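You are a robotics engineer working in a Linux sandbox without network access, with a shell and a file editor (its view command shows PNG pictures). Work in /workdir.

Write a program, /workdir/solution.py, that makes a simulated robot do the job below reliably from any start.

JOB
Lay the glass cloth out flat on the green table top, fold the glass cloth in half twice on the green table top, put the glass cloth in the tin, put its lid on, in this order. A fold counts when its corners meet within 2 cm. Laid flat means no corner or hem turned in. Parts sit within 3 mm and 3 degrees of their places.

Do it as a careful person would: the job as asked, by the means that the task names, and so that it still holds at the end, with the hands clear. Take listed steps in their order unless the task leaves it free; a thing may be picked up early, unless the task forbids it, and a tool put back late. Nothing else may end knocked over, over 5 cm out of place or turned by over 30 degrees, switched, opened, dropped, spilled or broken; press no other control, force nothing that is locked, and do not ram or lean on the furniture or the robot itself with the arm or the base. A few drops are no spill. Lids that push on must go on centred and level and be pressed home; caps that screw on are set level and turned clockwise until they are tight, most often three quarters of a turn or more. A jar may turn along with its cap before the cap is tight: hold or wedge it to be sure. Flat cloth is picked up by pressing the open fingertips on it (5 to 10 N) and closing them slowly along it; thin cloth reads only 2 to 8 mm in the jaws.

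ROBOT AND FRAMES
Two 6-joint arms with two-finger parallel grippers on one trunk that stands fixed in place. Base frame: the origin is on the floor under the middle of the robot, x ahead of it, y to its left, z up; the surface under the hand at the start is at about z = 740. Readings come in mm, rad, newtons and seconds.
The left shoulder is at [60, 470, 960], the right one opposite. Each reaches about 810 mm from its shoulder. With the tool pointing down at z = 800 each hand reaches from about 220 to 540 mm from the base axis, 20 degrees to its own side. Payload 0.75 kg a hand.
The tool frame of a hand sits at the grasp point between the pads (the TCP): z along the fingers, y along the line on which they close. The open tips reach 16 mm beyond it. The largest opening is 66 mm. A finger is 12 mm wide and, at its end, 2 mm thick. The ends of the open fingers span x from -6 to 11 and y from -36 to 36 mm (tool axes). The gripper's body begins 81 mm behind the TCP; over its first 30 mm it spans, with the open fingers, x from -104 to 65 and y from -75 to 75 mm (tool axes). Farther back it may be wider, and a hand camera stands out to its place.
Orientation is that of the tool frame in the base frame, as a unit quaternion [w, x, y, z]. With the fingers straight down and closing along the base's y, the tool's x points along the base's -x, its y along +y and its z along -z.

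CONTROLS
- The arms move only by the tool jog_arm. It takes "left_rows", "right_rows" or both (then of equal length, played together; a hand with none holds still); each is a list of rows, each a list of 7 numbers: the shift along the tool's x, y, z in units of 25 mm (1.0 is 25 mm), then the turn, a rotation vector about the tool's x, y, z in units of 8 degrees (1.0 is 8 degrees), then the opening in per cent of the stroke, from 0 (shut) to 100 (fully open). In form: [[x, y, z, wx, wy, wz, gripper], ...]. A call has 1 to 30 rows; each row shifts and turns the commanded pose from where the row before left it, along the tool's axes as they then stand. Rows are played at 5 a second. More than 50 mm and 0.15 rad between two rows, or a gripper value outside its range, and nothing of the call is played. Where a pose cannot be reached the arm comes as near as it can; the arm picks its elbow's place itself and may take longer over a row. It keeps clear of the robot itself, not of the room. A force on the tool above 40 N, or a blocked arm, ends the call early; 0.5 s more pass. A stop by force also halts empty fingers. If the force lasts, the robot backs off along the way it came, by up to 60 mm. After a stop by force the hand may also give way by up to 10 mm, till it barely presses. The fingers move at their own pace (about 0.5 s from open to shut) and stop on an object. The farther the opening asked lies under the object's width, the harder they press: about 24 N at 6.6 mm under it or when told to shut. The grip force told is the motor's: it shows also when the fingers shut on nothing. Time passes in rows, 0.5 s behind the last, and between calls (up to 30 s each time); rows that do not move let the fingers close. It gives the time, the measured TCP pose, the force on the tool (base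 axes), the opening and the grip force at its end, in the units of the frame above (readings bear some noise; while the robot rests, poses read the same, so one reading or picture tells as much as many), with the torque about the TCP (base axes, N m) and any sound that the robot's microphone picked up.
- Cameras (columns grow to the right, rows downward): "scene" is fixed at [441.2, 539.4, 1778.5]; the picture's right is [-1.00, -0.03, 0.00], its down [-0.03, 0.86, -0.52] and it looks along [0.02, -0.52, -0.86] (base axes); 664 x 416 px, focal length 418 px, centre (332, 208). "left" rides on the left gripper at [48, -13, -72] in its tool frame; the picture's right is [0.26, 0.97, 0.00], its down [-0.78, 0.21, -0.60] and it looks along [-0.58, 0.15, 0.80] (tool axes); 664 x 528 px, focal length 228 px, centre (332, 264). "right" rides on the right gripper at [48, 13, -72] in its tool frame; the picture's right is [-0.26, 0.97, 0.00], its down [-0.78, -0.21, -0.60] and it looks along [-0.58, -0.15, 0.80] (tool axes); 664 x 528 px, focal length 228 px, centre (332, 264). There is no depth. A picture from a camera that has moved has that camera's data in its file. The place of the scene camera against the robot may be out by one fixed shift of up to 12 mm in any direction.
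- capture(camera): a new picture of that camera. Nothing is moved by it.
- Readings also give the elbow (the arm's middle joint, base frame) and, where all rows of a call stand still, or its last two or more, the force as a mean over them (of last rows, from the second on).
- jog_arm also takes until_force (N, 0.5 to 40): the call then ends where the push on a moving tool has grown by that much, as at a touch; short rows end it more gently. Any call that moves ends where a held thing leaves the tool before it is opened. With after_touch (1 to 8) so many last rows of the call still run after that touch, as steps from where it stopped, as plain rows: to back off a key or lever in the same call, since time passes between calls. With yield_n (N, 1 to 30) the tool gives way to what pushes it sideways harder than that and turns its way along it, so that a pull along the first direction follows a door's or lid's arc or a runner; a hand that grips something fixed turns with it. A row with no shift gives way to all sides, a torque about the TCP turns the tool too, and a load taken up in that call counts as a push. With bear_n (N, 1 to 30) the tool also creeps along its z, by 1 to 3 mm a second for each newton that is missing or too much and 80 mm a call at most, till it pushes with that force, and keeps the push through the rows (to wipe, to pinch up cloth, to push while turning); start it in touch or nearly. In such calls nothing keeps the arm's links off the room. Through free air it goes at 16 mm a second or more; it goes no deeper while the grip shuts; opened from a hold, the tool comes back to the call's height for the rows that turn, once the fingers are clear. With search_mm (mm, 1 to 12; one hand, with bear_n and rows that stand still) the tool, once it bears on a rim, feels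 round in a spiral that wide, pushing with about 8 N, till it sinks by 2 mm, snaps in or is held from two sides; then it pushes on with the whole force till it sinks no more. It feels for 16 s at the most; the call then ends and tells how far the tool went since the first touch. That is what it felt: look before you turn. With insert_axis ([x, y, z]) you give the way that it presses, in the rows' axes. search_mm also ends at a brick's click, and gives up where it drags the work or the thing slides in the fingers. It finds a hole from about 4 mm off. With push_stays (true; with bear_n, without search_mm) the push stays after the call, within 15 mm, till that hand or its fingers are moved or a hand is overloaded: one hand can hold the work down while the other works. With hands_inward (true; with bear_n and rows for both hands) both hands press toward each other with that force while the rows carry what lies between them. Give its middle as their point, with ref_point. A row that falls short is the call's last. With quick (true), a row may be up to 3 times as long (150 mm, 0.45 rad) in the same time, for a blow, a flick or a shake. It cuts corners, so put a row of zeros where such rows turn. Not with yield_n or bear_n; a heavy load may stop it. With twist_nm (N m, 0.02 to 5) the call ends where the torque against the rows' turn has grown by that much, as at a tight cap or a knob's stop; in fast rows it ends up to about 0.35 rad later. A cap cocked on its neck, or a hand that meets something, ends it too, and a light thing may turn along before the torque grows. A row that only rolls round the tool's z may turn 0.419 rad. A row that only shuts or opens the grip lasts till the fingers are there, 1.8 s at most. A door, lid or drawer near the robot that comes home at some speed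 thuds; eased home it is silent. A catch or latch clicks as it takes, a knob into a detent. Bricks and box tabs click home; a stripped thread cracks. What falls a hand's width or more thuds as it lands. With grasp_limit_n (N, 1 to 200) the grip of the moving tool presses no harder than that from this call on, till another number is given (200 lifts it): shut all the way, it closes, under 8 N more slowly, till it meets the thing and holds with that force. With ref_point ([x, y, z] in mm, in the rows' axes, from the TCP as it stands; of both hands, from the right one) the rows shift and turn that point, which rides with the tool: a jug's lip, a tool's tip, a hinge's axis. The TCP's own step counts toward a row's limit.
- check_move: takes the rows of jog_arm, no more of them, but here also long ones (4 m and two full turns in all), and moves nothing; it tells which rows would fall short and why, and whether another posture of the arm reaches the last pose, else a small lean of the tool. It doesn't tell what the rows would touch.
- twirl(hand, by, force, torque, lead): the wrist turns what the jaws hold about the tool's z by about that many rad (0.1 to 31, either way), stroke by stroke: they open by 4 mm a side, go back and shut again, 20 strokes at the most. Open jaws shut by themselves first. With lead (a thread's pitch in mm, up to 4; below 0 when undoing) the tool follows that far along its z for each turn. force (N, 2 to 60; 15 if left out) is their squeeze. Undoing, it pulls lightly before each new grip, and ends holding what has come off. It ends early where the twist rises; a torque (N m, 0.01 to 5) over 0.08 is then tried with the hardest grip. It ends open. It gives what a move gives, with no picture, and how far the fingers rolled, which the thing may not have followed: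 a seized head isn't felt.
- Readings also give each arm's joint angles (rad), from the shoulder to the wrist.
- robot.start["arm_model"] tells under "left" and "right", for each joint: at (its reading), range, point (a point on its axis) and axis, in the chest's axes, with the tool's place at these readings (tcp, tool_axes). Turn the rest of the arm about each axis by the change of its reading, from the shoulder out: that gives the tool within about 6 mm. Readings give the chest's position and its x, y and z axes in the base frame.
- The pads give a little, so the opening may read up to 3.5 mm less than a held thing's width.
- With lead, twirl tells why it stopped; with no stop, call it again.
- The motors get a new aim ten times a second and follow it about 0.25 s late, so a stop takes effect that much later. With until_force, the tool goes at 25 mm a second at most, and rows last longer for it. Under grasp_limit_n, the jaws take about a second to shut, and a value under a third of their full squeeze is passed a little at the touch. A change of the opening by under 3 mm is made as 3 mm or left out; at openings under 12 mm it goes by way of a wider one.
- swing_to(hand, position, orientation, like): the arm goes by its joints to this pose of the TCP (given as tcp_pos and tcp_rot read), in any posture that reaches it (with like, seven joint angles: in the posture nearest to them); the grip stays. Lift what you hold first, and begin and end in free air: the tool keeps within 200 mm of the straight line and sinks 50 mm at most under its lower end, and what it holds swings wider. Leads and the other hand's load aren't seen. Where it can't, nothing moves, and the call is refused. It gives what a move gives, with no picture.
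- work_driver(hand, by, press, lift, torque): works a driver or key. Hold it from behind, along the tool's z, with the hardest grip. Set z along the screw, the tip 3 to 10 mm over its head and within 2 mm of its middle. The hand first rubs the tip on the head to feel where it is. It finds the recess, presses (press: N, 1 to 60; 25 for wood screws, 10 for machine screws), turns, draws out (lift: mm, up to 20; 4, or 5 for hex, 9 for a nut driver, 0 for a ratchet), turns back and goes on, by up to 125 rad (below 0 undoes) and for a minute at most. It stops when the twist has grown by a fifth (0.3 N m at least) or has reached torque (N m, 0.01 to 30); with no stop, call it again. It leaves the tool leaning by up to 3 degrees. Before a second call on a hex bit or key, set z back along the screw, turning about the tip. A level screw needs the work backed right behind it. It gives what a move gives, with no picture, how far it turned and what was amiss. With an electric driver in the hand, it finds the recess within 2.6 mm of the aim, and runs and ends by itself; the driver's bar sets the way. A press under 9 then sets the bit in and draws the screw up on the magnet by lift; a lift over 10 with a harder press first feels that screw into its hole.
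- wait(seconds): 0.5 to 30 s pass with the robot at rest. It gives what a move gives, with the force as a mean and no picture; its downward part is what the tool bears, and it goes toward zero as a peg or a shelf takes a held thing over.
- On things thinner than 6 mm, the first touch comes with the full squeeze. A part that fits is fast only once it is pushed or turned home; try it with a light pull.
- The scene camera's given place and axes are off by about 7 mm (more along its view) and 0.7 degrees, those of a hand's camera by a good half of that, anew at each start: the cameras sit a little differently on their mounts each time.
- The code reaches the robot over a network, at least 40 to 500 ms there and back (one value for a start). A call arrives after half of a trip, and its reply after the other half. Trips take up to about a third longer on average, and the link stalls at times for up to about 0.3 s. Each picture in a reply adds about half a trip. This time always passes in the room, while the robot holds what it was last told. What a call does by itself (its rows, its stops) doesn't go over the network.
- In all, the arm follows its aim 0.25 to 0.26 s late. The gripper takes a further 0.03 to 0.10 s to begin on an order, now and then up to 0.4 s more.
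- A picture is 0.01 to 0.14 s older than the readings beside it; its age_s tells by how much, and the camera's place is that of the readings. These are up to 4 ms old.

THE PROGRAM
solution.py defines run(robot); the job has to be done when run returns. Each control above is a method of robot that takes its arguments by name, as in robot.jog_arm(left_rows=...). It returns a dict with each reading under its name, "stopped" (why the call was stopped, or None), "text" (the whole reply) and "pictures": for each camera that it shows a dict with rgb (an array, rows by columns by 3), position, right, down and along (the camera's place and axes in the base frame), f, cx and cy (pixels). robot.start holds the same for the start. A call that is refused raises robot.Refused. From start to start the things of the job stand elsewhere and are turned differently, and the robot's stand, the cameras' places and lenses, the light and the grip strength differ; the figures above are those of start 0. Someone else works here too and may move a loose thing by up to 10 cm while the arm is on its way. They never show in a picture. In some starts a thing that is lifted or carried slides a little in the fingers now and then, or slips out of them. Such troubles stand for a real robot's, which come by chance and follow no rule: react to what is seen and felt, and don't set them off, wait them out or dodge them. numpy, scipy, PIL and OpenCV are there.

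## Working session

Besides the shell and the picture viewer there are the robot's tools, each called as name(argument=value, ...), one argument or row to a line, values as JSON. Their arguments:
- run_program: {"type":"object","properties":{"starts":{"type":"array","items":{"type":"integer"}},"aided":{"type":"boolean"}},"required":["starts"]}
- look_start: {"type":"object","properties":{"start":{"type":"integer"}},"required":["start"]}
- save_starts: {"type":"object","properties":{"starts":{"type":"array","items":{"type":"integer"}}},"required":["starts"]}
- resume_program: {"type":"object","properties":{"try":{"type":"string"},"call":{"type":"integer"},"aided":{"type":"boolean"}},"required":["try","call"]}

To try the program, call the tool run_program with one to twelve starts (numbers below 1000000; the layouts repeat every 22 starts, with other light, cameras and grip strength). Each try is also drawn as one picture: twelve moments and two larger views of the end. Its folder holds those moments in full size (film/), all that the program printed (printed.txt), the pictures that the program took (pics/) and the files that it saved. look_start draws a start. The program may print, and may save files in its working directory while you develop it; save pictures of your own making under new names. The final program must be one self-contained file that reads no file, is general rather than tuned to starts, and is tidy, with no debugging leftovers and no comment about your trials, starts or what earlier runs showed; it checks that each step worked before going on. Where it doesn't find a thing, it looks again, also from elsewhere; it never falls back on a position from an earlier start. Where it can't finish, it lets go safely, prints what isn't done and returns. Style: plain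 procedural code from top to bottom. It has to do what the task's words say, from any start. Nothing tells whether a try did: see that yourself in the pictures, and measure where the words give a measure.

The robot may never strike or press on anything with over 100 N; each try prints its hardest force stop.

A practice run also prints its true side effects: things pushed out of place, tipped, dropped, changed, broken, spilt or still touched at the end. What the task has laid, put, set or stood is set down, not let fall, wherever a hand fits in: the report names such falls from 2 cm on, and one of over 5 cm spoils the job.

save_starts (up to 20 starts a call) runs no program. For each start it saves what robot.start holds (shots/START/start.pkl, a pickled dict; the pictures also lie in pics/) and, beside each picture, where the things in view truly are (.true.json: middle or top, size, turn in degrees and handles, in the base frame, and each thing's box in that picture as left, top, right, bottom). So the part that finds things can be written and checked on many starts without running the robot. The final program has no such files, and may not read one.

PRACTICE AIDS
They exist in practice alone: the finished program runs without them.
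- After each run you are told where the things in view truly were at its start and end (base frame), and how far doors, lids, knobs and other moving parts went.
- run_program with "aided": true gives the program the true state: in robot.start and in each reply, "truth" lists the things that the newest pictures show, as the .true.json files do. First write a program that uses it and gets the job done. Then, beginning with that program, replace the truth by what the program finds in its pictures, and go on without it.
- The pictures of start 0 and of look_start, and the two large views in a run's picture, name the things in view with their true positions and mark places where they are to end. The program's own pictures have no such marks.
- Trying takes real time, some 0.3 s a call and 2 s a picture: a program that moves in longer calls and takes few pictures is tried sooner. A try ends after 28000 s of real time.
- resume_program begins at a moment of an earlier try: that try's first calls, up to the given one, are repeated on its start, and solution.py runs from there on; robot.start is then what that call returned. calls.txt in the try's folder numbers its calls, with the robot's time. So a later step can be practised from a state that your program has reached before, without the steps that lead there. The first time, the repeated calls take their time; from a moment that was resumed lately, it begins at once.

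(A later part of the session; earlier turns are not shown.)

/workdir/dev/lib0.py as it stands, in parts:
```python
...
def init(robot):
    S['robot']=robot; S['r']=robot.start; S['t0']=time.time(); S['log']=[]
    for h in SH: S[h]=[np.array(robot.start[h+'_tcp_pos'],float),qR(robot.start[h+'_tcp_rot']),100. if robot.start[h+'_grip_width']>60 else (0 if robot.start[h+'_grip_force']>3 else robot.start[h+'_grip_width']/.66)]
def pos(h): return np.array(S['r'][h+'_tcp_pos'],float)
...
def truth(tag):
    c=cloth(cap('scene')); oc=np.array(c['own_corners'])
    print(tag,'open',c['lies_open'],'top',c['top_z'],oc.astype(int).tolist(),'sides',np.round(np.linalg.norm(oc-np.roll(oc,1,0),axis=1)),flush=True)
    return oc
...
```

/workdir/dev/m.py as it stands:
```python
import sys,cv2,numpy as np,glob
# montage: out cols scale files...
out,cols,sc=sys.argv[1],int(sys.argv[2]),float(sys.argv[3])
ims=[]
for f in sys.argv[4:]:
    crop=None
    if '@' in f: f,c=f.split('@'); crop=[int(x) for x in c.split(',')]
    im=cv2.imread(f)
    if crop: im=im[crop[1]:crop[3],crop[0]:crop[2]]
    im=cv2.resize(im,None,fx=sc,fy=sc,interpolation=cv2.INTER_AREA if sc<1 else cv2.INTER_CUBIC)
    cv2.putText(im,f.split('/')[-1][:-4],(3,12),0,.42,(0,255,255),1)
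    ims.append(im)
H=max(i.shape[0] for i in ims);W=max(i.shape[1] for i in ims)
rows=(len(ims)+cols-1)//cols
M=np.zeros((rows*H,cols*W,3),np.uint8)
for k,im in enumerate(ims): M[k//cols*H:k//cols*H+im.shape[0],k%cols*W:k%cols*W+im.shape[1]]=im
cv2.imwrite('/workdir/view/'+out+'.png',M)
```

run_program(
  starts=[11,12,13,14,15,16,17,18,19,20,21],
  aided=true,
)

```text
start 11: the program ran to its end; ended at 11 s after 10 calls; force stops 0; side effects: none; picture: runs/006_start11/film.png
truly, at the start (base frame, mm): glass cloth middle [445.0, -68.0, 763.0], its own corners [[364.0, -6.0, 741.0], [349.0, -152.0, 741.0], [489.0, -34.0, 798.0], [520.0, 48.0, 741.0]], 20% lying open; green table top top [570.0, -35.0, 740.0], turned 90.0 degrees; tin top [410.0, -380.0, 744.0], turned -90.0 degrees; tin lid middle [400.0, 277.0, 757.0], turned 177.0 degrees; tin middle [410.0, -380.0, 765.0], turned -90.0 degrees
truly, at the end (base frame, mm): glass cloth middle [445.0, -68.0, 763.0], its own corners [[364.0, -6.0, 741.0], [349.0, -152.0, 741.0], [489.0, -34.0, 798.0], [520.0, 48.0, 741.0]], 20% lying open; green table top top [570.0, -35.0, 740.0], turned 90.0 degrees; tin top [410.0, -380.0, 744.0], turned -90.0 degrees; tin lid middle [400.0, 277.0, 757.0], turned 177.0 degrees; tin middle [410.0, -380.0, 765.0], turned -90.0 degrees; lagging sleeve middle [500.0, -748.0, 772.0], turned -90.0 degrees; fractionating column middle [605.0, -733.0, 820.0], turned -90.0 degrees

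start 12: the program ran to its end; ended at 11 s after 10 calls; force stops 0; side effects: none; picture: runs/006_start12/film.png
truly, at the start (base frame, mm): glass cloth middle [476.0, -39.0, 761.0], its own corners [[392.0, -18.0, 741.0], [412.0, -150.0, 741.0], [532.0, -14.0, 792.0], [443.0, 76.0, 741.0]], 23% lying open; green table top top [570.0, -35.0, 740.0], turned 90.0 degrees; tin top [410.0, -380.0, 744.0], turned -90.0 degrees; tin lid middle [475.0, 291.0, 757.0], turned 106.0 degrees; tin middle [410.0, -380.0, 765.0], turned -90.0 degrees
truly, at the end (base frame, mm): glass cloth middle [476.0, -39.0, 761.0], its own corners [[392.0, -18.0, 741.0], [412.0, -150.0, 741.0], [532.0, -14.0, 792.0], [443.0, 76.0, 741.0]], 23% lying open; green table top top [570.0, -35.0, 740.0], turned 90.0 degrees; tin top [410.0, -380.0, 744.0], turned -90.0 degrees; tin lid middle [475.0, 291.0, 757.0], turned 106.0 degrees; tin middle [410.0, -380.0, 765.0], turned -90.0 degrees; lagging sleeve middle [500.0, -748.0, 772.0], turned -90.0 degrees; fractionating column middle [605.0, -733.0, 820.0], turned -90.0 degrees

start 13: the program ran to its end; ended at 8 s after 10 calls; force stops 0; side effects: none; picture: runs/006_start13/film.png
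truly, at the start (base frame, mm): glass cloth middle [418.0, -74.0, 767.0], its own corners [[351.0, -31.0, 741.0], [344.0, -169.0, 741.0], [473.0, -56.0, 813.0], [391.0, 36.0, 741.0]], 21% lying open; green table top top [570.0, -85.0, 740.0], turned 90.0 degrees; tin top [410.0, -430.0, 744.0], turned -90.0 degrees; tin lid middle [461.0, 222.0, 757.0], turned 17.0 degrees; tin middle [410.0, -430.0, 765.0], turned -90.0 degrees
truly, at the end (base frame, mm): glass cloth middle [418.0, -74.0, 767.0], its own corners [[351.0, -31.0, 741.0], [344.0, -169.0, 741.0], [473.0, -56.0, 813.0], [391.0, 36.0, 741.0]], 21% lying open; green table top top [570.0, -85.0, 740.0], turned 90.0 degrees; tin top [410.0, -430.0, 744.0], turned -90.0 degrees; tin lid middle [461.0, 222.0, 757.0], turned 17.0 degrees; tin middle [410.0, -430.0, 765.0], turned -90.0 degrees; lagging sleeve middle [500.0, -798.0, 772.0], turned -90.0 degrees; fractionating column middle [605.0, -783.0, 820.0], turned -90.0 degrees

start 14: the program ran to its end; ended at 8 s after 10 calls; force stops 0; side effects: none; picture: runs/006_start14/film.png
truly, at the start (base frame, mm): glass cloth middle [545.0, -139.0, 765.0], its own corners [[468.0, -113.0, 741.0], [491.0, -253.0, 741.0], [553.0, -116.0, 804.0], [485.0, -38.0, 741.0]], 21% lying open; tin top [410.0, -480.0, 744.0], turned -90.0 degrees; tin lid middle [520.0, 188.0, 757.0], turned -22.0 degrees; tin middle [410.0, -480.0, 765.0], turned -90.0 degrees
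truly, at the end (base frame, mm): glass cloth middle [545.0, -139.0, 765.0], its own corners [[468.0, -113.0, 741.0], [491.0, -253.0, 741.0], [553.0, -116.0, 804.0], [485.0, -38.0, 741.0]], 21% lying open; tin top [410.0, -480.0, 744.0], turned -90.0 degrees; tin lid middle [520.0, 188.0, 757.0], turned -22.0 degrees; tin middle [410.0, -480.0, 765.0], turned -90.0 degrees; lagging sleeve middle [500.0, -848.0, 772.0], turned -90.0 degrees; fractionating column middle [605.0, -833.0, 820.0], turned -90.0 degrees

start 15: the program ran to its end; ended at 7 s after 10 calls; force stops 0; side effects: none; picture: runs/006_start15/film.png
truly, at the start (base frame, mm): glass cloth middle [473.0, -95.0, 756.0], its own corners [[398.0, -57.0, 744.0], [347.0, -161.0, 741.0], [568.0, -127.0, 742.0], [539.0, 20.0, 742.0]], 32% lying open; green table top top [570.0, -35.0, 740.0], turned 90.0 degrees; tin top [410.0, -380.0, 744.0], turned -90.0 degrees; tin lid middle [415.0, 269.0, 757.0], turned 7.0 degrees; tin middle [410.0, -380.0, 765.0], turned -90.0 degrees
truly, at the end (base frame, mm): glass cloth middle [473.0, -95.0, 756.0], its own corners [[398.0, -57.0, 744.0], [347.0, -161.0, 741.0], [568.0, -127.0, 742.0], [539.0, 20.0, 742.0]], 32% lying open; green table top top [570.0, -35.0, 740.0], turned 90.0 degrees; tin top [410.0, -380.0, 744.0], turned -90.0 degrees; tin lid middle [415.0, 269.0, 757.0], turned 7.0 degrees; tin middle [410.0, -380.0, 765.0], turned -90.0 degrees; lagging sleeve middle [500.0, -748.0, 772.0], turned -90.0 degrees; fractionating column middle [605.0, -733.0, 820.0], turned -90.0 degrees

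start 16: the program ran to its end; ended at 12 s after 10 calls; force stops 0; side effects: none; picture: runs/006_start16/film.png
truly, at the start (base frame, mm): glass cloth middle [533.0, 161.0, 759.0], its own corners [[448.0, 174.0, 742.0], [485.0, 44.0, 741.0], [581.0, 172.0, 741.0], [506.0, 286.0, 741.0]], 25% lying open; green table top top [570.0, 165.0, 740.0], turned 90.0 degrees; tin top [410.0, -180.0, 744.0], turned -90.0 degrees; tin lid middle [415.0, 484.0, 757.0], turned 57.0 degrees; tin middle [410.0, -180.0, 765.0], turned -90.0 degrees
truly, at the end (base frame, mm): glass cloth middle [533.0, 161.0, 759.0], its own corners [[448.0, 174.0, 742.0], [485.0, 44.0, 741.0], [581.0, 172.0, 741.0], [506.0, 286.0, 741.0]], 25% lying open; green table top top [570.0, 165.0, 740.0], turned 90.0 degrees; tin top [410.0, -180.0, 744.0], turned -90.0 degrees; tin lid middle [415.0, 484.0, 757.0], turned 57.0 degrees; tin middle [410.0, -180.0, 765.0], turned -90.0 degrees; lagging sleeve middle [500.0, -548.0, 772.0], turned -90.0 degrees; fractionating column middle [605.0, -533.0, 820.0], turned -90.0 degrees

start 17: the program ran to its end; ended at 8 s after 10 calls; force stops 0; side effects: none; picture: runs/006_start17/film.png
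truly, at the start (base frame, mm): glass cloth middle [521.0, -28.0, 761.0], its own corners [[460.0, 42.0, 741.0], [420.0, -95.0, 741.0], [561.0, -25.0, 799.0], [525.0, 73.0, 741.0]], 22% lying open; green table top top [570.0, -35.0, 740.0], turned 90.0 degrees; tin top [410.0, -380.0, 744.0], turned -90.0 degrees; tin lid middle [539.0, 259.0, 757.0], turned -39.0 degrees; tin middle [410.0, -380.0, 765.0], turned -90.0 degrees
truly, at the end (base frame, mm): glass cloth middle [521.0, -28.0, 761.0], its own corners [[460.0, 42.0, 741.0], [420.0, -95.0, 741.0], [561.0, -25.0, 799.0], [525.0, 73.0, 741.0]], 22% lying open; green table top top [570.0, -35.0, 740.0], turned 90.0 degrees; tin top [410.0, -380.0, 744.0], turned -90.0 degrees; tin lid middle [539.0, 259.0, 757.0], turned -39.0 degrees; tin middle [410.0, -380.0, 765.0], turned -90.0 degrees; lagging sleeve middle [500.0, -748.0, 772.0], turned -90.0 degrees; fractionating column middle [605.0, -733.0, 820.0], turned -90.0 degrees

start 18: the program ran to its end; ended at 8 s after 10 calls; force stops 0; side effects: none; picture: runs/006_start18/film.png
truly, at the start (base frame, mm): glass cloth middle [486.0, -184.0, 763.0], its own corners [[440.0, -131.0, 741.0], [388.0, -242.0, 741.0], [537.0, -203.0, 795.0], [559.0, -79.0, 741.0]], 20% lying open; green table top top [570.0, -135.0, 740.0], turned 90.0 degrees; tin top [410.0, -480.0, 744.0], turned -90.0 degrees; tin lid middle [549.0, 180.0, 757.0], turned 21.0 degrees; tin middle [410.0, -480.0, 765.0], turned -90.0 degrees; tube sleeve middle [363.0, 429.0, 775.0], turned -90.0 degrees; tube sleeve middle [411.0, 429.0, 775.0], turned -90.0 degrees
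truly, at the end (base frame, mm): glass cloth middle [486.0, -184.0, 763.0], its own corners [[440.0, -131.0, 741.0], [388.0, -242.0, 741.0], [537.0, -203.0, 795.0], [559.0, -79.0, 741.0]], 20% lying open; green table top top [570.0, -135.0, 740.0], turned 90.0 degrees; tin top [410.0, -480.0, 744.0], turned -90.0 degrees; tin lid middle [549.0, 180.0, 757.0], turned 21.0 degrees; tin middle [410.0, -480.0, 765.0], turned -90.0 degrees; lagging sleeve middle [500.0, -848.0, 772.0], turned -90.0 degrees; fractionating column middle [605.0, -833.0, 820.0], turned -90.0 degrees

start 19: the program ran to its end; ended at 10 s after 10 calls; force stops 0; side effects: none; picture: runs/006_start19/film.png
truly, at the start (base frame, mm): glass cloth middle [464.0, -87.0, 763.0], its own corners [[401.0, -42.0, 741.0], [377.0, -178.0, 741.0], [539.0, -76.0, 754.0], [451.0, 33.0, 741.0]], 23% lying open; green table top top [570.0, -35.0, 740.0], turned 90.0 degrees; tin top [410.0, -380.0, 744.0], turned -90.0 degrees; tin lid middle [403.0, 229.0, 757.0], turned 179.0 degrees; tin middle [410.0, -380.0, 765.0], turned -90.0 degrees
truly, at the end (base frame, mm): glass cloth middle [464.0, -87.0, 763.0], its own corners [[401.0, -42.0, 741.0], [377.0, -178.0, 741.0], [539.0, -76.0, 754.0], [451.0, 33.0, 741.0]], 23% lying open; green table top top [570.0, -35.0, 740.0], turned 90.0 degrees; tin top [410.0, -380.0, 744.0], turned -90.0 degrees; tin lid middle [403.0, 229.0, 757.0], turned 179.0 degrees; tin middle [410.0, -380.0, 765.0], turned -90.0 degrees; lagging sleeve middle [500.0, -748.0, 772.0], turned -90.0 degrees; fractionating column middle [605.0, -733.0, 820.0], turned -90.0 degrees

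start 20: the program ran to its end; ended at 12 s after 10 calls; force stops 0; side effects: none; picture: runs/006_start20/film.png
truly, at the start (base frame, mm): glass cloth middle [479.0, -55.0, 761.0], its own corners [[398.0, 12.0, 741.0], [363.0, -104.0, 741.0], [519.0, -50.0, 801.0], [559.0, 58.0, 741.0]], 23% lying open; green table top top [570.0, -35.0, 740.0], turned 90.0 degrees; tin top [410.0, -380.0, 744.0], turned -90.0 degrees; tin lid middle [552.0, 276.0, 757.0], turned -179.0 degrees; tube sleeve middle [363.0, 621.0, 775.0], turned -90.0 degrees; tube sleeve middle [411.0, 621.0, 775.0], turned -90.0 degrees; yellow sample tube middle [459.0, 621.0, 785.0], turned -90.0 degrees; tube sleeve middle [363.0, 575.0, 775.0], turned -90.0 degrees; tube sleeve middle [411.0, 575.0, 775.0], turned -90.0 degrees; red sample tube middle [459.0, 575.0, 785.0], turned -90.0 degrees; bench centrifuge middle [445.0, 775.0, 796.0], turned -90.0 degrees; tin middle [410.0, -380.0, 765.0], turned -90.0 degrees; blue sample tube middle [507.0, 621.0, 785.0], turned -90.0 degrees; tube sleeve middle [363.0, 529.0, 775.0], turned -90.0 degrees; tube sleeve middle [411.0, 529.0, 775.0], turned -90.0 degrees; blue sample tube middle [459.0, 529.0, 785.0], turned -90.0 degrees
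truly, at the end (base frame, mm): glass cloth middle [479.0, -55.0, 761.0], its own corners [[398.0, 12.0, 741.0], [363.0, -104.0, 741.0], [519.0, -50.0, 801.0], [559.0, 58.0, 741.0]], 23% lying open; green table top top [570.0, -35.0, 740.0], turned 90.0 degrees; tin top [410.0, -380.0, 744.0], turned -90.0 degrees; tin lid middle [552.0, 276.0, 757.0], turned -179.0 degrees; tin middle [410.0, -380.0, 765.0], turned -90.0 degrees; lagging sleeve middle [500.0, -748.0, 772.0], turned -90.0 degrees; fractionating column middle [605.0, -733.0, 820.0], turned -90.0 degrees

start 21: the program ran to its end; ended at 7 s after 10 calls; force stops 0; side effects: none; picture: runs/006_start21/film.png
truly, at the start (base frame, mm): glass cloth middle [526.0, -5.0, 757.0], its own corners [[422.0, 38.0, 741.0], [412.0, -84.0, 741.0], [585.0, 6.0, 741.0], [627.0, 110.0, 742.0]], 31% lying open; green table top top [570.0, -35.0, 740.0], turned 90.0 degrees; tin top [410.0, -380.0, 744.0], turned -90.0 degrees; tin lid middle [403.0, 272.0, 757.0], turned 57.0 degrees; tin middle [410.0, -380.0, 765.0], turned -90.0 degrees
truly, at the end (base frame, mm): glass cloth middle [526.0, -5.0, 757.0], its own corners [[422.0, 38.0, 741.0], [412.0, -84.0, 741.0], [585.0, 6.0, 741.0], [627.0, 110.0, 742.0]], 31% lying open; green table top top [570.0, -35.0, 740.0], turned 90.0 degrees; tin top [410.0, -380.0, 744.0], turned -90.0 degrees; tin lid middle [403.0, 272.0, 757.0], turned 57.0 degrees; tin middle [410.0, -380.0, 765.0], turned -90.0 degrees; lagging sleeve middle [500.0, -748.0, 772.0], turned -90.0 degrees; fractionating column middle [605.0, -733.0, 820.0], turned -90.0 degrees
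```

```bash
cd /workdir; cat > dev/dl.py <<'E'
import pickle,glob,cv2,numpy as np,json,os
from scipy.spatial.transform import Rotation as Rot
def load(run):
    caps=pickle.load(open(run+'/caps.pkl','rb'))
    fs=sorted(f for f in glob.glob(run+'/pics/*.png') if not os.path.basename(f).startswith('000_'))
    for c,f in zip(caps,fs):
        assert f.endswith(c['cam']+'.png'),(f,c['cam'])
        c['pic']['rgb']=cv2.imread(f)[...,::-1].copy(); c['file']=f
    return caps
def camR(p): return np.array([p['right'],p['down'],p['along']]).T
def proj(p,X):
    q=(np.atleast_2d(X)-p['position'])@camR(p); return q[:,:2]/q[:,2:]*p['f']+[p['cx'],p['cy']]
def thing(c,name):
    for t in c['truth']:
        if t['name']==name and 'centre' in t: return t
def grid(ims,cols,out):
    H=max(i.shape[0] for i in ims);W=max(i.shape[1] for i in ims)
    M=np.zeros(((len(ims)+cols-1)//cols*H,cols*W,3),np.uint8)
    for k,im in enumerate(ims): M[k//cols*H:k//cols*H+im.shape[0],k%cols*W:k%cols*W+im.shape[1]]=im
    cv2.imwrite('/workdir/view/'+out+'.png',M[...,::-1])
E
cat > dev/v1.py <<'E'
from dl import *
ims=[]
for s in range(22):
    run=glob.glob(f'/workdir/runs/00[56]_start{s}')[0]
    c=[c for c in load(run) if c['tag']=='cloth' and c['cam']=='right'][0]
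    t=thing(c,'glass cloth'); b=t['box']; m=np.array([(b[0]+b[2])/2,(b[1]+b[3])/2])
    sc=1.3
    A=np.array([[sc,0,130-sc*m[0]],[0,sc,120-sc*m[1]]])
    im=cv2.warpAffine(c['pic']['rgb'],A,(260,240),flags=cv2.INTER_CUBIC)
    for k,u in enumerate(proj(c['pic'],t['own_corners'])):
        u=(A@[*u,1]).astype(int); cv2.putText(im,str(k),(u[0]-4,u[1]+4),0,.4,(0,0,255),1)
    cv2.putText(im,str(s),(2,12),0,.45,(255,255,0),1); ims.append(im)
grid(ims,5,'a')
E
cd dev; python3 v1.py
```

```text
Traceback (most recent call last):
  File "/workdir/dev/v1.py", line 6, in <module>
    t=thing(c,'glass cloth'); b=t['box']; m=np.array([(b[0]+b[2])/2,(b[1]+b[3])/2])
                                ~^^^^^^^
KeyError: 'box'
```

View /workdir/view/a.png

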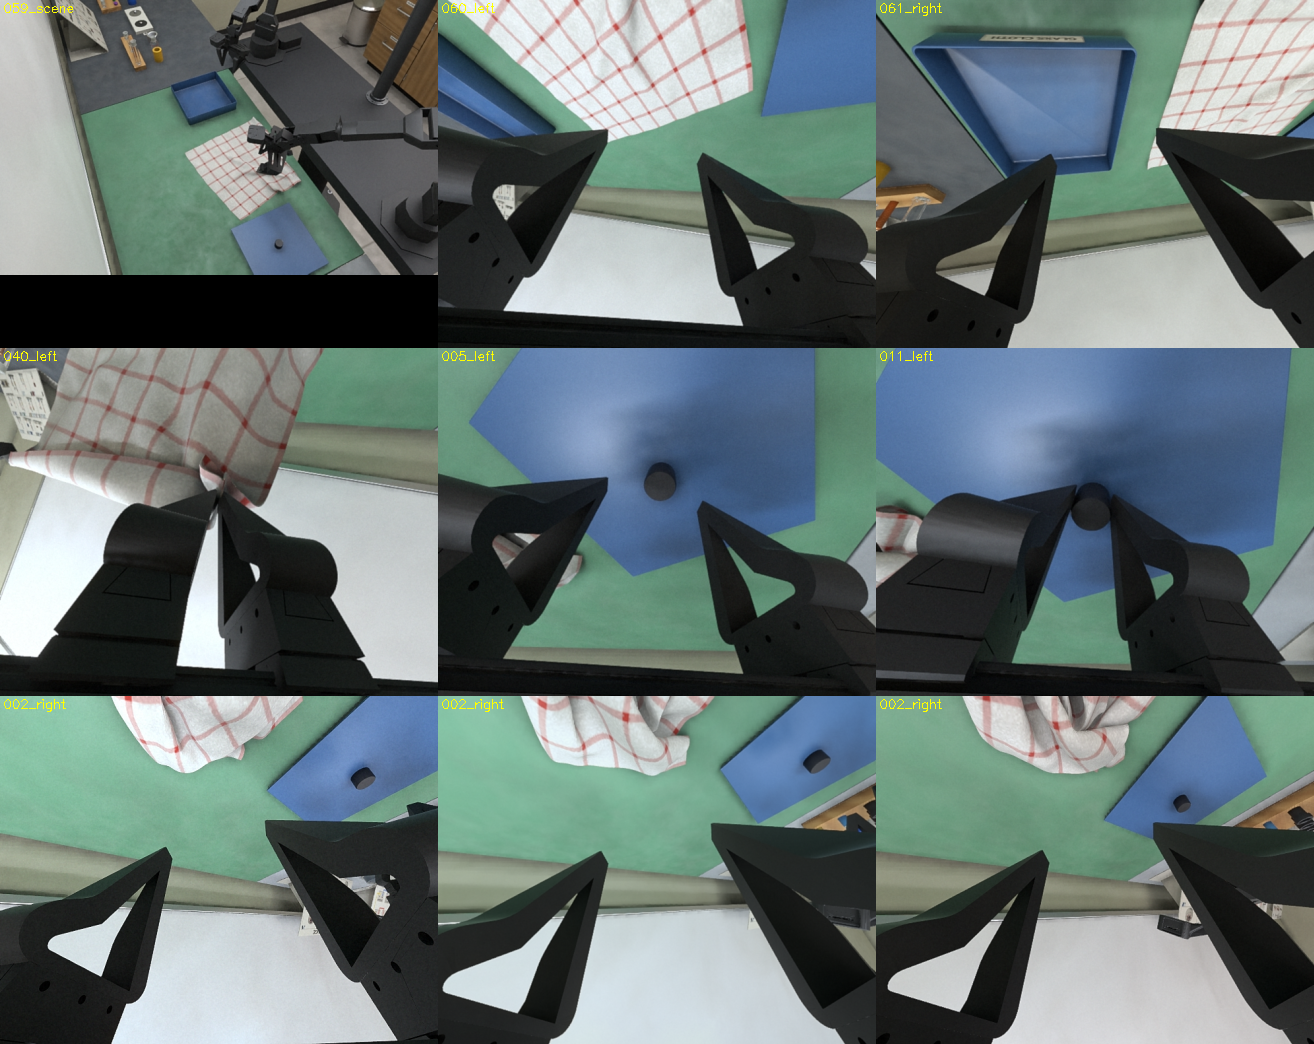

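```bash
cd /workdir/dev; cat >> dl.py <<'E'
def rough_cloth(rgb):
    f=cv2.GaussianBlur(rgb.astype(np.float32),(0,0),0.8)+4
    L=np.log(f); g=L[...,1]-(L[...,0]+L[...,2])/2; b=L[...,2]-L[...,0]
    gm=np.median(g[g>0.18]); v=np.median(f[...,1][g>0.18])
    return ((g<gm*.5)&(b<0.3)&(f.max(2)>0.5*v)).astype(np.uint8)
E
cat > v1.py <<'E'
from dl import *
ims=[]
for s in range(22):
    run=glob.glob(f'/workdir/runs/00[56]_start{s}')[0]
    c=[c for c in load(run) if c['tag']=='cloth' and c['cam']=='right'][0]
    t=thing(c,'glass cloth'); M=rough_cloth(c['pic']['rgb'])
    n,lab,st,ce=cv2.connectedComponentsWithStats(M); u=proj(c['pic'],t['centre'])[0]
    k=min([k for k in range(1,n) if st[k,4]>2000],key=lambda k:np.linalg.norm(ce[k]-u))
    m=st[k,:2]+st[k,2:4]/2
    uu=proj(c['pic'],np.array(t['corners']+t['own_corners'])); off=m-(uu.max(0)+uu.min(0))/2
    print(s,np.round(off),end=' ')
    sc=1.4
    A=np.array([[sc,0,130-sc*m[0]],[0,sc,120-sc*m[1]]])
    im=cv2.warpAffine(c['pic']['rgb'],A,(260,240),flags=cv2.INTER_CUBIC)
    for k,u in enumerate(proj(c['pic'],t['own_corners'])+off):
        u=(A@[*u,1]).astype(int); cv2.putText(im,str(k),(u[0]-4,u[1]+4),0,.4,(0,0,255),1)
    cv2.putText(im,str(s),(2,12),0,.45,(255,255,0),1); ims.append(im)
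grid(ims,5,'b')
E
python3 v1.py
```

```text
0 [ 0. -1.] 1 [-9. -0.] 2 [-8.  6.] 3 [3. 4.] 4 [-6. 11.] 5 [1. 6.] 6 [14. 10.] 7 [-1. 25.] 8 [0. 9.] 9 [ 2. -4.] 10 [ 6. 10.] 11 [-0.  4.] 12 [-9. -9.] 13 [24. -1.] 14 [-7. 15.] 15 [-10.  22.] 16 [-9.  7.] 17 [-28.   1.] 18 [4. 3.] 19 [-8. -0.] 20 [-3.  6.] 21 [-4. 21.] 
```

View /workdir/view/b.png

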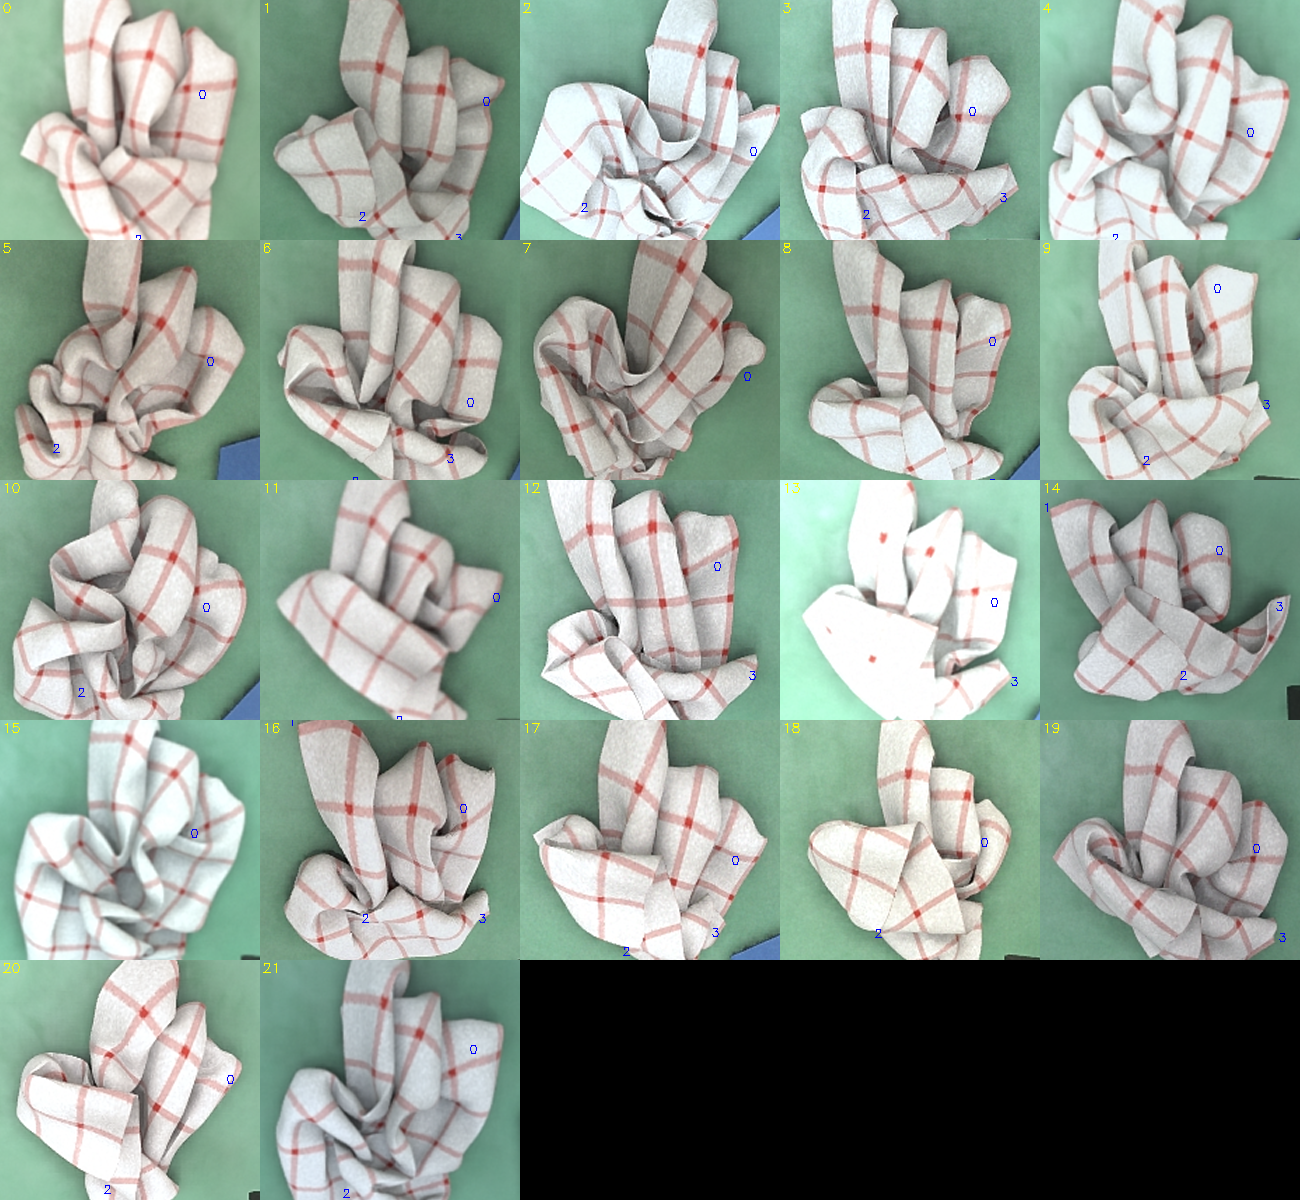

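```bash
cd /workdir/runs; ls 005_start1/pics | grep png | tr '\n' ' '; python3 /workdir/dev/m.py a 3 0.66 005_start1/pics/{002_left,003_right,006_left,010_right}.png 006_start13/pics/{002_left,010_right}.png; python3 /workdir/dev/m.py b 2 4 ../shots/19/pics/000_scene.png@320,250,490,380 ../shots/19/pics/000_scene.png@220,100,390,230
```

```text
000_left.png 000_right.png 000_scene.png 002_left.png 003_right.png 004_scene.png 006_left.png 007_right.png 010_left.png 011_right.png [ WARN:0@0.040] global loadsave.cpp:275 findDecoder imread_('005_start1/pics/010_right.png'): can't open/read file: check file path/integrity
Traceback (most recent call last):
  File "/workdir/dev/m.py", line 10, in <module>
    im=cv2.resize(im,None,fx=sc,fy=sc,interpolation=cv2.INTER_AREA if sc<1 else cv2.INTER_CUBIC)
cv2.error: OpenCV(4.12.0) /io/opencv/modules/imgproc/src/resize.cpp:4208: error: (-215:Assertion failed) !ssize.empty() in function 'resize'
```

View /workdir/view/a.png

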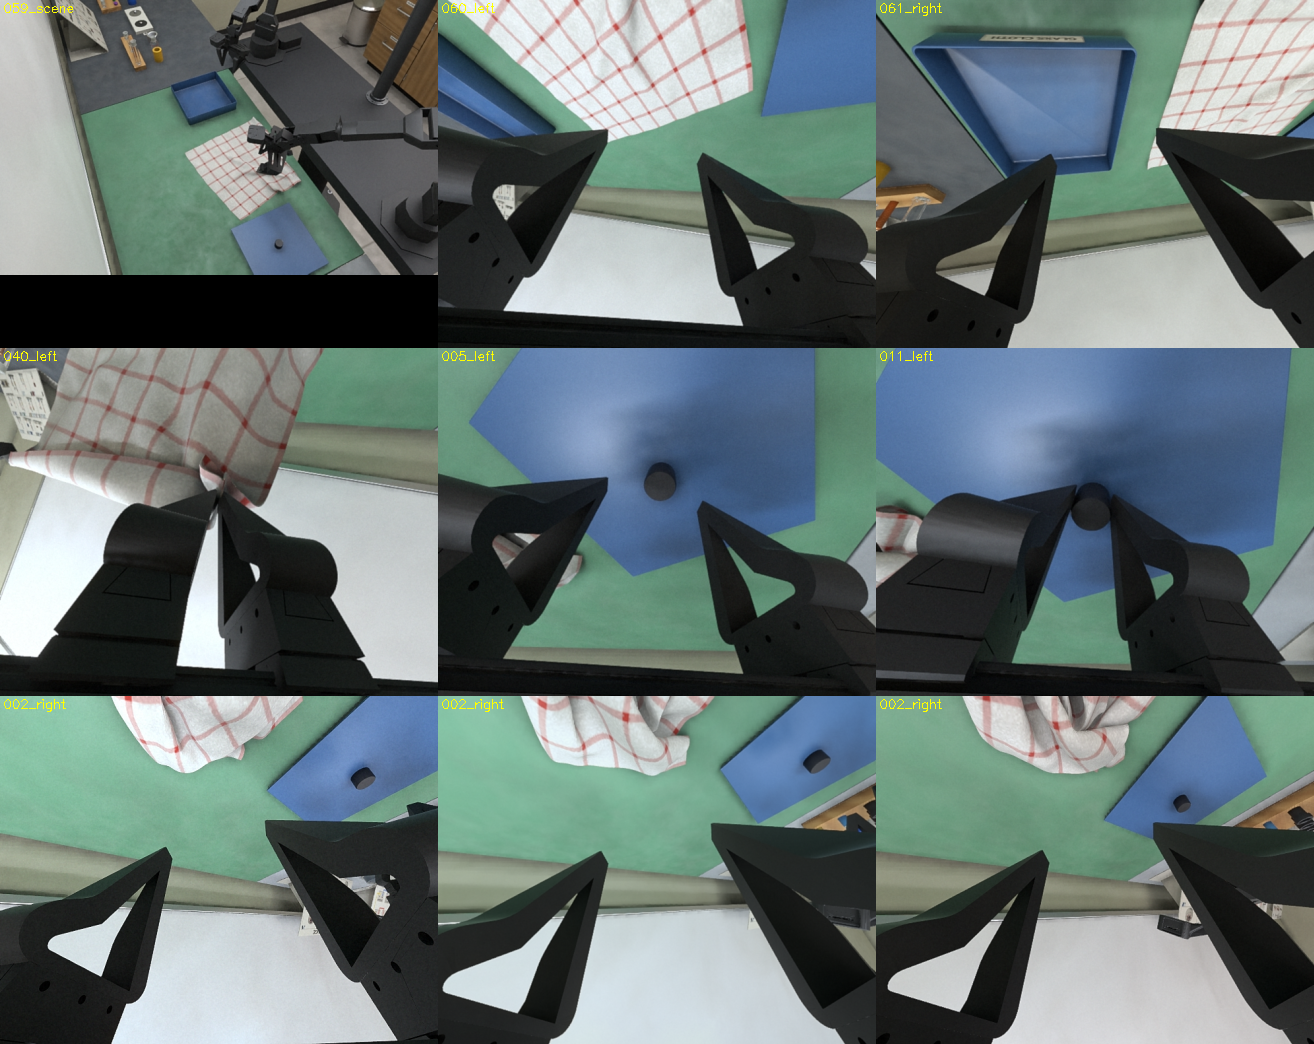

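View /workdir/view/b.png

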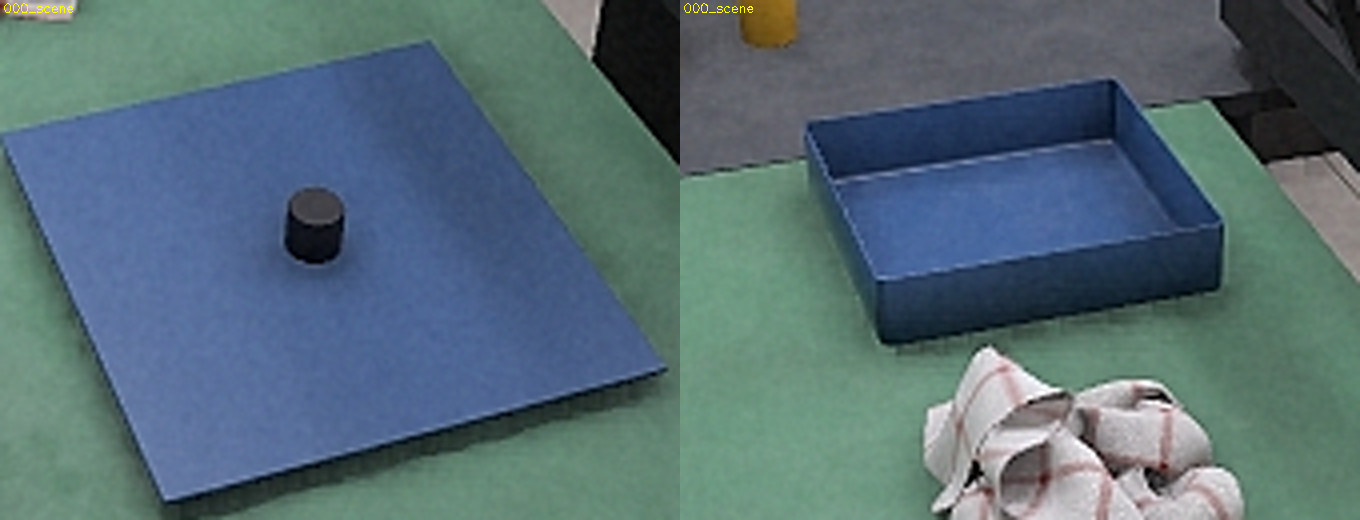

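```bash
cd /workdir/dev
cat > c1.py <<'E'
from dl import *
from scipy.optimize import least_squares
def feats(rgb,s=0.7):
    f=cv2.GaussianBlur(rgb.astype(np.float32),(0,0),s)+6; L=np.log(f)
    return f,L[...,1]-(L[...,0]+L[...,2])/2,L[...,2]-L[...,1],L[...,1]-L[...,0]
if __name__=='__main__':
  for s in range(22):
    run=glob.glob(f'/workdir/runs/00[56]_start{s}')[0]; C=load(run); out=[]
    for c in (C[0],C[4],C[2]):
        f,g,b,r=feats(c['pic']['rgb']); gm=(g>.13)&(b<0)
        bl=(b>.15)&(r>.1)&(f[...,2]>60)
        cl=rough_cloth(c['pic']['rgb'])>0
        u=proj(c['pic'],thing(C[2],'glass cloth')['centre'])[0].astype(int); w=np.zeros_like(cl); w[max(0,u[1]-15):u[1]+15,u[0]-15:u[0]+15]=1; cl&=w
        out.append('G v%3d g%.2f b%.2f r%.2f'%tuple(np.median(x[gm]) for x in (f[...,1],g,b,r))+(' B g%.2f b%.2f r%.2f'%tuple(np.median(x[bl]) for x in (g,b,r)) if c is not C[4] else '')+(' C g%.2f b%.2f r%.2f'%tuple(np.median(x[cl]) for x in (g,b,r)) if c is not C[0] else ''))
    if s%2==1 or s==0: print(s,' | '.join(out))
E
python3 c1.py
```

```text
0 G v199 g0.20 b-0.18 r0.23 B g-0.03 b0.26 r0.21 | G v190 g0.21 b-0.19 r0.24 C g-0.01 b-0.04 r-0.06 | G v149 g0.23 b-0.14 r0.32 B g-0.03 b0.23 r0.17 C g-0.02 b0.02 r0.01
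1 G v153 g0.25 b-0.16 r0.34 B g-0.01 b0.29 r0.27 | G v140 g0.27 b-0.20 r0.33 C g0.02 b-0.05 r0.00 | G v142 g0.24 b-0.18 r0.30 B g-0.02 b0.25 r0.20 C g0.01 b-0.03 r-0.01
3 G v154 g0.23 b-0.24 r0.22 B g-0.02 b0.22 r0.19 | G v183 g0.23 b-0.14 r0.31 C g-0.00 b0.01 r0.01 | G v148 g0.24 b-0.20 r0.28 B g-0.03 b0.29 r0.23 C g-0.01 b-0.03 r-0.05
5 G v153 g0.22 b-0.23 r0.21 B g-0.04 b0.25 r0.18 | G v161 g0.24 b-0.21 r0.27 C g-0.01 b-0.05 r-0.07 | G v141 g0.24 b-0.20 r0.29 B g-0.02 b0.24 r0.19 C g-0.01 b-0.05 r-0.06
7 G v146 g0.23 b-0.21 r0.26 B g-0.03 b0.29 r0.22 | G v146 g0.25 b-0.20 r0.30 C g-0.00 b-0.03 r-0.04 | G v135 g0.25 b-0.22 r0.27 B g-0.03 b0.29 r0.22 C g-0.01 b-0.05 r-0.08
9 G v195 g0.23 b-0.17 r0.28 B g-0.01 b0.25 r0.24 | G v185 g0.24 b-0.17 r0.30 C g0.01 b-0.02 r-0.01 | G v157 g0.26 b-0.18 r0.34 B g-0.00 b0.32 r0.31 C g0.01 b-0.01 r0.00
11 G v144 g0.22 b-0.16 r0.29 B g-0.03 b0.30 r0.24 | G v162 g0.23 b-0.17 r0.30 C g-0.00 b-0.01 r-0.01 | G v147 g0.23 b-0.16 r0.29 B g-0.03 b0.27 r0.20 C g-0.01 b-0.01 r-0.03
13 G v160 g0.22 b-0.14 r0.30 B g-0.02 b0.28 r0.25 | G v238 g0.24 b-0.15 r0.33 C g-0.00 b-0.00 r-0.00 | G v194 g0.19 b-0.07 r0.32 B g-0.04 b0.32 r0.23 C g0.01 b0.01 r0.03
15 G v171 g0.26 b-0.17 r0.35 B g0.01 b0.27 r0.30 | G v191 g0.27 b-0.16 r0.39 C g0.03 b-0.00 r0.05 | G v142 g0.26 b-0.16 r0.35 B g-0.01 b0.33 r0.32 C g-0.01 b0.00 r-0.01
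17 G v184 g0.22 b-0.18 r0.27 B g-0.02 b0.23 r0.20 | G v180 g0.23 b-0.17 r0.29 C g-0.01 b-0.01 r-0.03 | G v133 g0.24 b-0.18 r0.31 B g-0.03 b0.29 r0.25 C g-0.00 b-0.02 r-0.02
19 G v151 g0.22 b-0.14 r0.29 B g-0.05 b0.31 r0.22 | G v151 g0.23 b-0.15 r0.31 C g-0.01 b0.00 r-0.01 | G v149 g0.21 b-0.14 r0.28 B g-0.04 b0.35 r0.26 C g-0.03 b0.01 r-0.05
21 G v161 g0.21 b-0.14 r0.28 B g-0.03 b0.28 r0.22 | G v162 g0.24 b-0.12 r0.36 C g0.00 b0.03 r0.03 | G v143 g0.23 b-0.10 r0.36 B g-0.02 b0.31 r0.26 C g-0.00 b0.04 r0.03
```

```bash
cd /workdir/dev; cat > c2.py <<'E'
from dl import *
from scipy.optimize import least_squares
from scipy.ndimage import map_coordinates
def classes(rgb):
    f=cv2.GaussianBlur(rgb.astype(np.float32),(0,0),0.7); L=np.log(f+6)
    g=L[...,1]-(L[...,0]+L[...,2])/2; b=L[...,2]-L[...,0]
    t=(g>.14)&(f[...,1]>70); g0,b0,v0=(np.median(x[t]) for x in (g,b,f[...,1]))
    green=(g>g0-.11)&(f[...,1]>.25*v0)
    blue=~green&(b>b0+.17)&(f[...,2]>.25*v0)
    white=~green&(b<b0+.1)&(f.max(2)>.55*v0)
    return f,green,blue,white
def blue_edge(f,green,m):
    c=max(cv2.findContours(m.astype(np.uint8),cv2.RETR_EXTERNAL,cv2.CHAIN_APPROX_NONE)[0],key=len)[:,0].astype(float)
    t=np.roll(c,-4,0)-np.roll(c,4,0); n=np.c_[-t[:,1],t[:,0]]/(np.linalg.norm(t,axis=1)[:,None]+1e-9)
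    s=np.arange(-3,4.01,.5); P=c[:,None]+s[None,:,None]*n[:,None]
    D=map_coordinates(f[...,2]-f[...,1],[P[...,1],P[...,0]],order=1,mode='nearest')
    ok=map_coordinates(green.astype(float),[P[:,-1,1],P[:,-1,0]],order=0)>.5
    a,b=D[:,:2].mean(1),D[:,-2:].mean(1); ok&=a-b>15
    fr=np.clip((D-b[:,None])/(a-b+1e-6)[:,None],0,1).sum(1)*.5-3.25
    return (c+fr[:,None]*n)[ok]+0.5
def hull_dist(V,P):
    h=cv2.convexHull(V.astype(np.float32),returnPoints=False)[:,0]; H=V[h]
    e=np.roll(H,-1,0)-H; n=np.c_[e[:,1],-e[:,0]]/np.linalg.norm(e,axis=1)[:,None]
    return (P@n.T-(n*H).sum(1)).max(1)
def box(c,yaw,half,z0,z1,rad=0):
    a=np.radians(yaw); R=np.array([[np.cos(a),-np.sin(a)],[np.sin(a),np.cos(a)]])
    q=[(half-rad*.6,half),(half,half-rad*.6)] if rad else [(half,half)]
    P=np.array([[sx*x,sy*y] for x,y in q for sx in(1,-1) for sy in(1,-1)])@R.T+c[:2]
    return np.array([[*p,z] for p in P for z in (z0,z1)])
def moved(p,x):
    R=Rot.from_rotvec(np.radians(x[3:])).as_matrix()
    q=dict(p); q['position']=np.array(p['position'])+x[:3]
    for k in('right','down','along'): q[k]=R@np.array(p[k])
    return q
def edges(c,V):
    f,green,blue,white=classes(c['pic']['rgb'])
    n,lab,st,ce=cv2.connectedComponentsWithStats(blue.astype(np.uint8)); u=proj(c['pic'],V.mean(0))[0]
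    k=min([k for k in range(1,n) if st[k,4]>1200],key=lambda k:np.linalg.norm(ce[k]-u))
    return blue_edge(f,green,lab==k)
if __name__=='__main__':
  np.set_printoptions(suppress=True,linewidth=200)
  ALL=[]
  for s in range(22):
    run=glob.glob(f'/workdir/runs/00[56]_start{s}')[0]; C=load(run); out=[]
    for c in (C[0],C[3],C[1],C[6]):
        t=thing(C[2],'tin lid' if c['cam']=='left' else 'tin')
        V=box(t['centre'],t['yaw'],114,749,752) if c['cam']=='left' else box(t['centre'],t['yaw'],113,740,790,6)
        P=edges(c,V)
        r=least_squares(lambda x:np.r_[hull_dist(proj(moved(c['pic'],x),V),P),x[:3]/60],np.zeros(6),loss='soft_l1',f_scale=.5)
        x=r.x; tcp=np.array(c['read'][c['cam']+'_tcp_pos']); 
        d=x[:3]+Rot.from_rotvec(np.radians(x[3:])).apply(tcp-c['pic']['position'])-(tcp-c['pic']['position'])
        a=np.arctan2(tcp[1]-(470 if c['cam']=='left' else -470),tcp[0]-60); Z=Rot.from_euler('z',-a)
        ALL.append(np.r_[Z.apply(d),Z.apply(x[3:])])
        out.append('%3.0f %3.0f %3.0f /%4.1f %4.1f %4.1f (%.2f)'%(*ALL[-1],np.median(abs(r.fun))))
    if s<12: print(s,' | '.join(out))
  A=np.array(ALL).reshape(22,4,6); print(np.round(A.mean(0),1)); print(np.round(A.std(0),1)); print(np.round((A[:,0]-A[:,1]).std(0),1),np.round((A[:,2]-A[:,3]).std(0),1))
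E
python3 c2.py
```

```text
0   2  -6  -0 / 1.0 -2.1  3.1 (0.07) |   3  -5   0 / 1.0 -2.4  2.7 (0.07) |   0   0   0 / 0.0  0.0  0.0 (0.00) |   1   4   7 /-1.6 -1.7  3.4 (0.07)
1  -4   2  10 /-4.9  0.1  2.2 (0.08) |  -3  -2  10 /-4.3  0.2  4.0 (0.07) |   0  -4  -1 / 2.6 -0.5 -1.9 (0.08) |  -3  -4  -1 / 2.5 -0.5 -3.1 (0.06)
2   5  -9  -4 /-2.5 -0.3 -0.9 (0.07) |   8  -1  -4 /-2.9 -0.3  0.2 (0.07) |   0   0   0 / 0.0  0.0  0.0 (0.00) |   1   1   5 / 1.9  0.3 -2.4 (0.06)
3   4   1   1 / 1.2 -0.1  0.7 (0.05) |   2   2   1 / 1.4 -0.3 -0.1 (0.06) |   4  -1   3 /-3.7  0.7 -0.3 (0.08) |   4  -3   4 /-3.5  0.5  1.4 (0.06)
4   2   2  -3 /-2.0 -0.4  1.1 (0.05) |  -0   3  -3 /-1.8 -0.1  2.1 (0.05) |   4   0  -6 / 1.4  0.0 -0.8 (0.09) |   3  -3  -6 / 1.4  0.2 -1.5 (0.07)
5   4   2   2 /-0.3 -1.7 -0.8 (0.06) |   1   5   2 /-0.7 -1.7 -0.7 (0.05) |   1  -5  -1 / 0.3  1.3 -2.2 (0.07) |  -1  -6  -0 / 0.2  1.4 -2.4 (0.07)
6   7   2  -2 / 4.6  1.2 -0.3 (0.06) |   6   4  -0 / 4.5  1.0 -2.6 (0.05) |   1  -2  -4 /-5.3 -1.0 -3.9 (0.07) |   1  -2  -3 /-4.9 -1.1 -1.6 (0.05)
7  -5  -3   2 /-0.2 -0.5 -0.9 (0.06) |  -2  -6   3 /-0.4 -0.9 -0.9 (0.05) |  -3   3   2 /-0.8 -0.2  6.8 (0.08) |   1   4   2 /-0.7 -0.1  7.1 (0.07)
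8   2   3  -4 /-3.0  2.9 -2.5 (0.06) |   0   3  -3 /-2.9  3.2 -1.1 (0.06) |   1   2   6 /-0.0  0.2 -1.8 (0.07) |   3  -0   6 / 0.0  0.3 -1.9 (0.06)
9  -2  -8  -1 /-0.0 -1.2  2.4 (0.04) |   3  -8  -0 /-0.2 -1.2  2.4 (0.06) |  -1   0   7 /-2.1  0.4  5.9 (0.07) |  -0   1   7 /-2.0  0.3  7.0 (0.05)
10   4   8  -2 /-1.5  3.4  1.7 (0.06) |  -0  11  -1 /-1.0  3.3  2.0 (0.04) |   4  -4  -7 / 0.6  1.5 -1.9 (0.10) |   1  -6  -7 / 0.5  1.6 -2.3 (0.06)
11  -9   2   5 /-2.5  1.4  1.2 (0.05) |  -7  -4   5 /-2.5  1.9  2.3 (0.04) |   0  -2   4 / 0.2  0.0  0.9 (0.12) |   2   0   5 /-0.5 -0.1  1.3 (0.08)
[[ 0.8 -0.8  1.6 -0.2 -0.1  0.6]
 [ 0.8 -0.4  2.  -0.1 -0.1  0.6]
 [ 0.8 -1.   0.7  0.8  0.4  0.2]
 [ 0.5 -1.2  1.8  0.5  0.2 -0.1]]
[[3.9 4.2 3.8 2.8 1.5 2. ]
 [3.1 4.7 3.7 2.7 1.6 2.7]
 [2.5 2.6 3.8 2.5 0.9 2.6]
 [2.9 2.9 4.3 2.9 1.1 3.1]]
[2.4 2.9 0.7 0.3 0.2 1.2] [2.2 2.2 1.9 1.4 0.5 1.6]
```

```bash
cd /workdir/dev; cat > c3.py <<'E'
from dl import *
def qR(q): return Rot.from_quat([q[1],q[2],q[3],q[0]]).as_matrix()
ims=[]; M={'left':[],'right':[]}
for s in range(22):
    run=glob.glob(f'/workdir/runs/00[56]_start{s}')[0]; C=load(run)
    for c in (C[5],C[4]):
        h=c['cam']; p=np.array(c['read'][h+'_tcp_pos']); R=qR(c['read'][h+'_tcp_rot'])
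        M[h].append(np.r_[R.T@(c['pic']['position']-p),(R.T@camR(c['pic'])).T.ravel(),c['pic']['f']])
        if s in (1,4,6,7):
            im=cv2.resize(c['pic']['rgb'][180:280,230:430],None,fx=3,fy=3,interpolation=cv2.INTER_CUBIC)
            im=(255*(im/255.)**.6).astype(np.uint8)
            for y in(33,-33):
                for x,z,col in ((0,16,(255,0,0)),(6,16,(255,255,0)),(-6,16,(0,0,255)),(0,0,(255,0,255))):
                    u=(proj(c['pic'],p+R@[x,y,z])[0]-[230,180])*3; cv2.circle(im,tuple(u.astype(int).tolist()),2,col,-1)
            ims.append(im)
np.set_printoptions(suppress=True,linewidth=200)
for h in M: print(np.round(np.mean(M[h],0),3),np.round(np.std(M[h],0),3))
grid(ims,2,'c')
E
python3 c3.py
```

```text
[ 48.024 -12.83  -72.443   0.255   0.967   0.     -0.776   0.205  -0.597  -0.577   0.152   0.802 228.4  ] [0.396 0.402 0.26  0.002 0.    0.001 0.001 0.001 0.001 0.001 0.001 0.001 0.   ]
[ 47.576  12.65  -72.314  -0.255   0.967   0.     -0.775  -0.204  -0.598  -0.578  -0.153   0.801 228.4  ] [0.437 0.291 0.307 0.002 0.001 0.002 0.002 0.002 0.002 0.002 0.002 0.001 0.   ]
```

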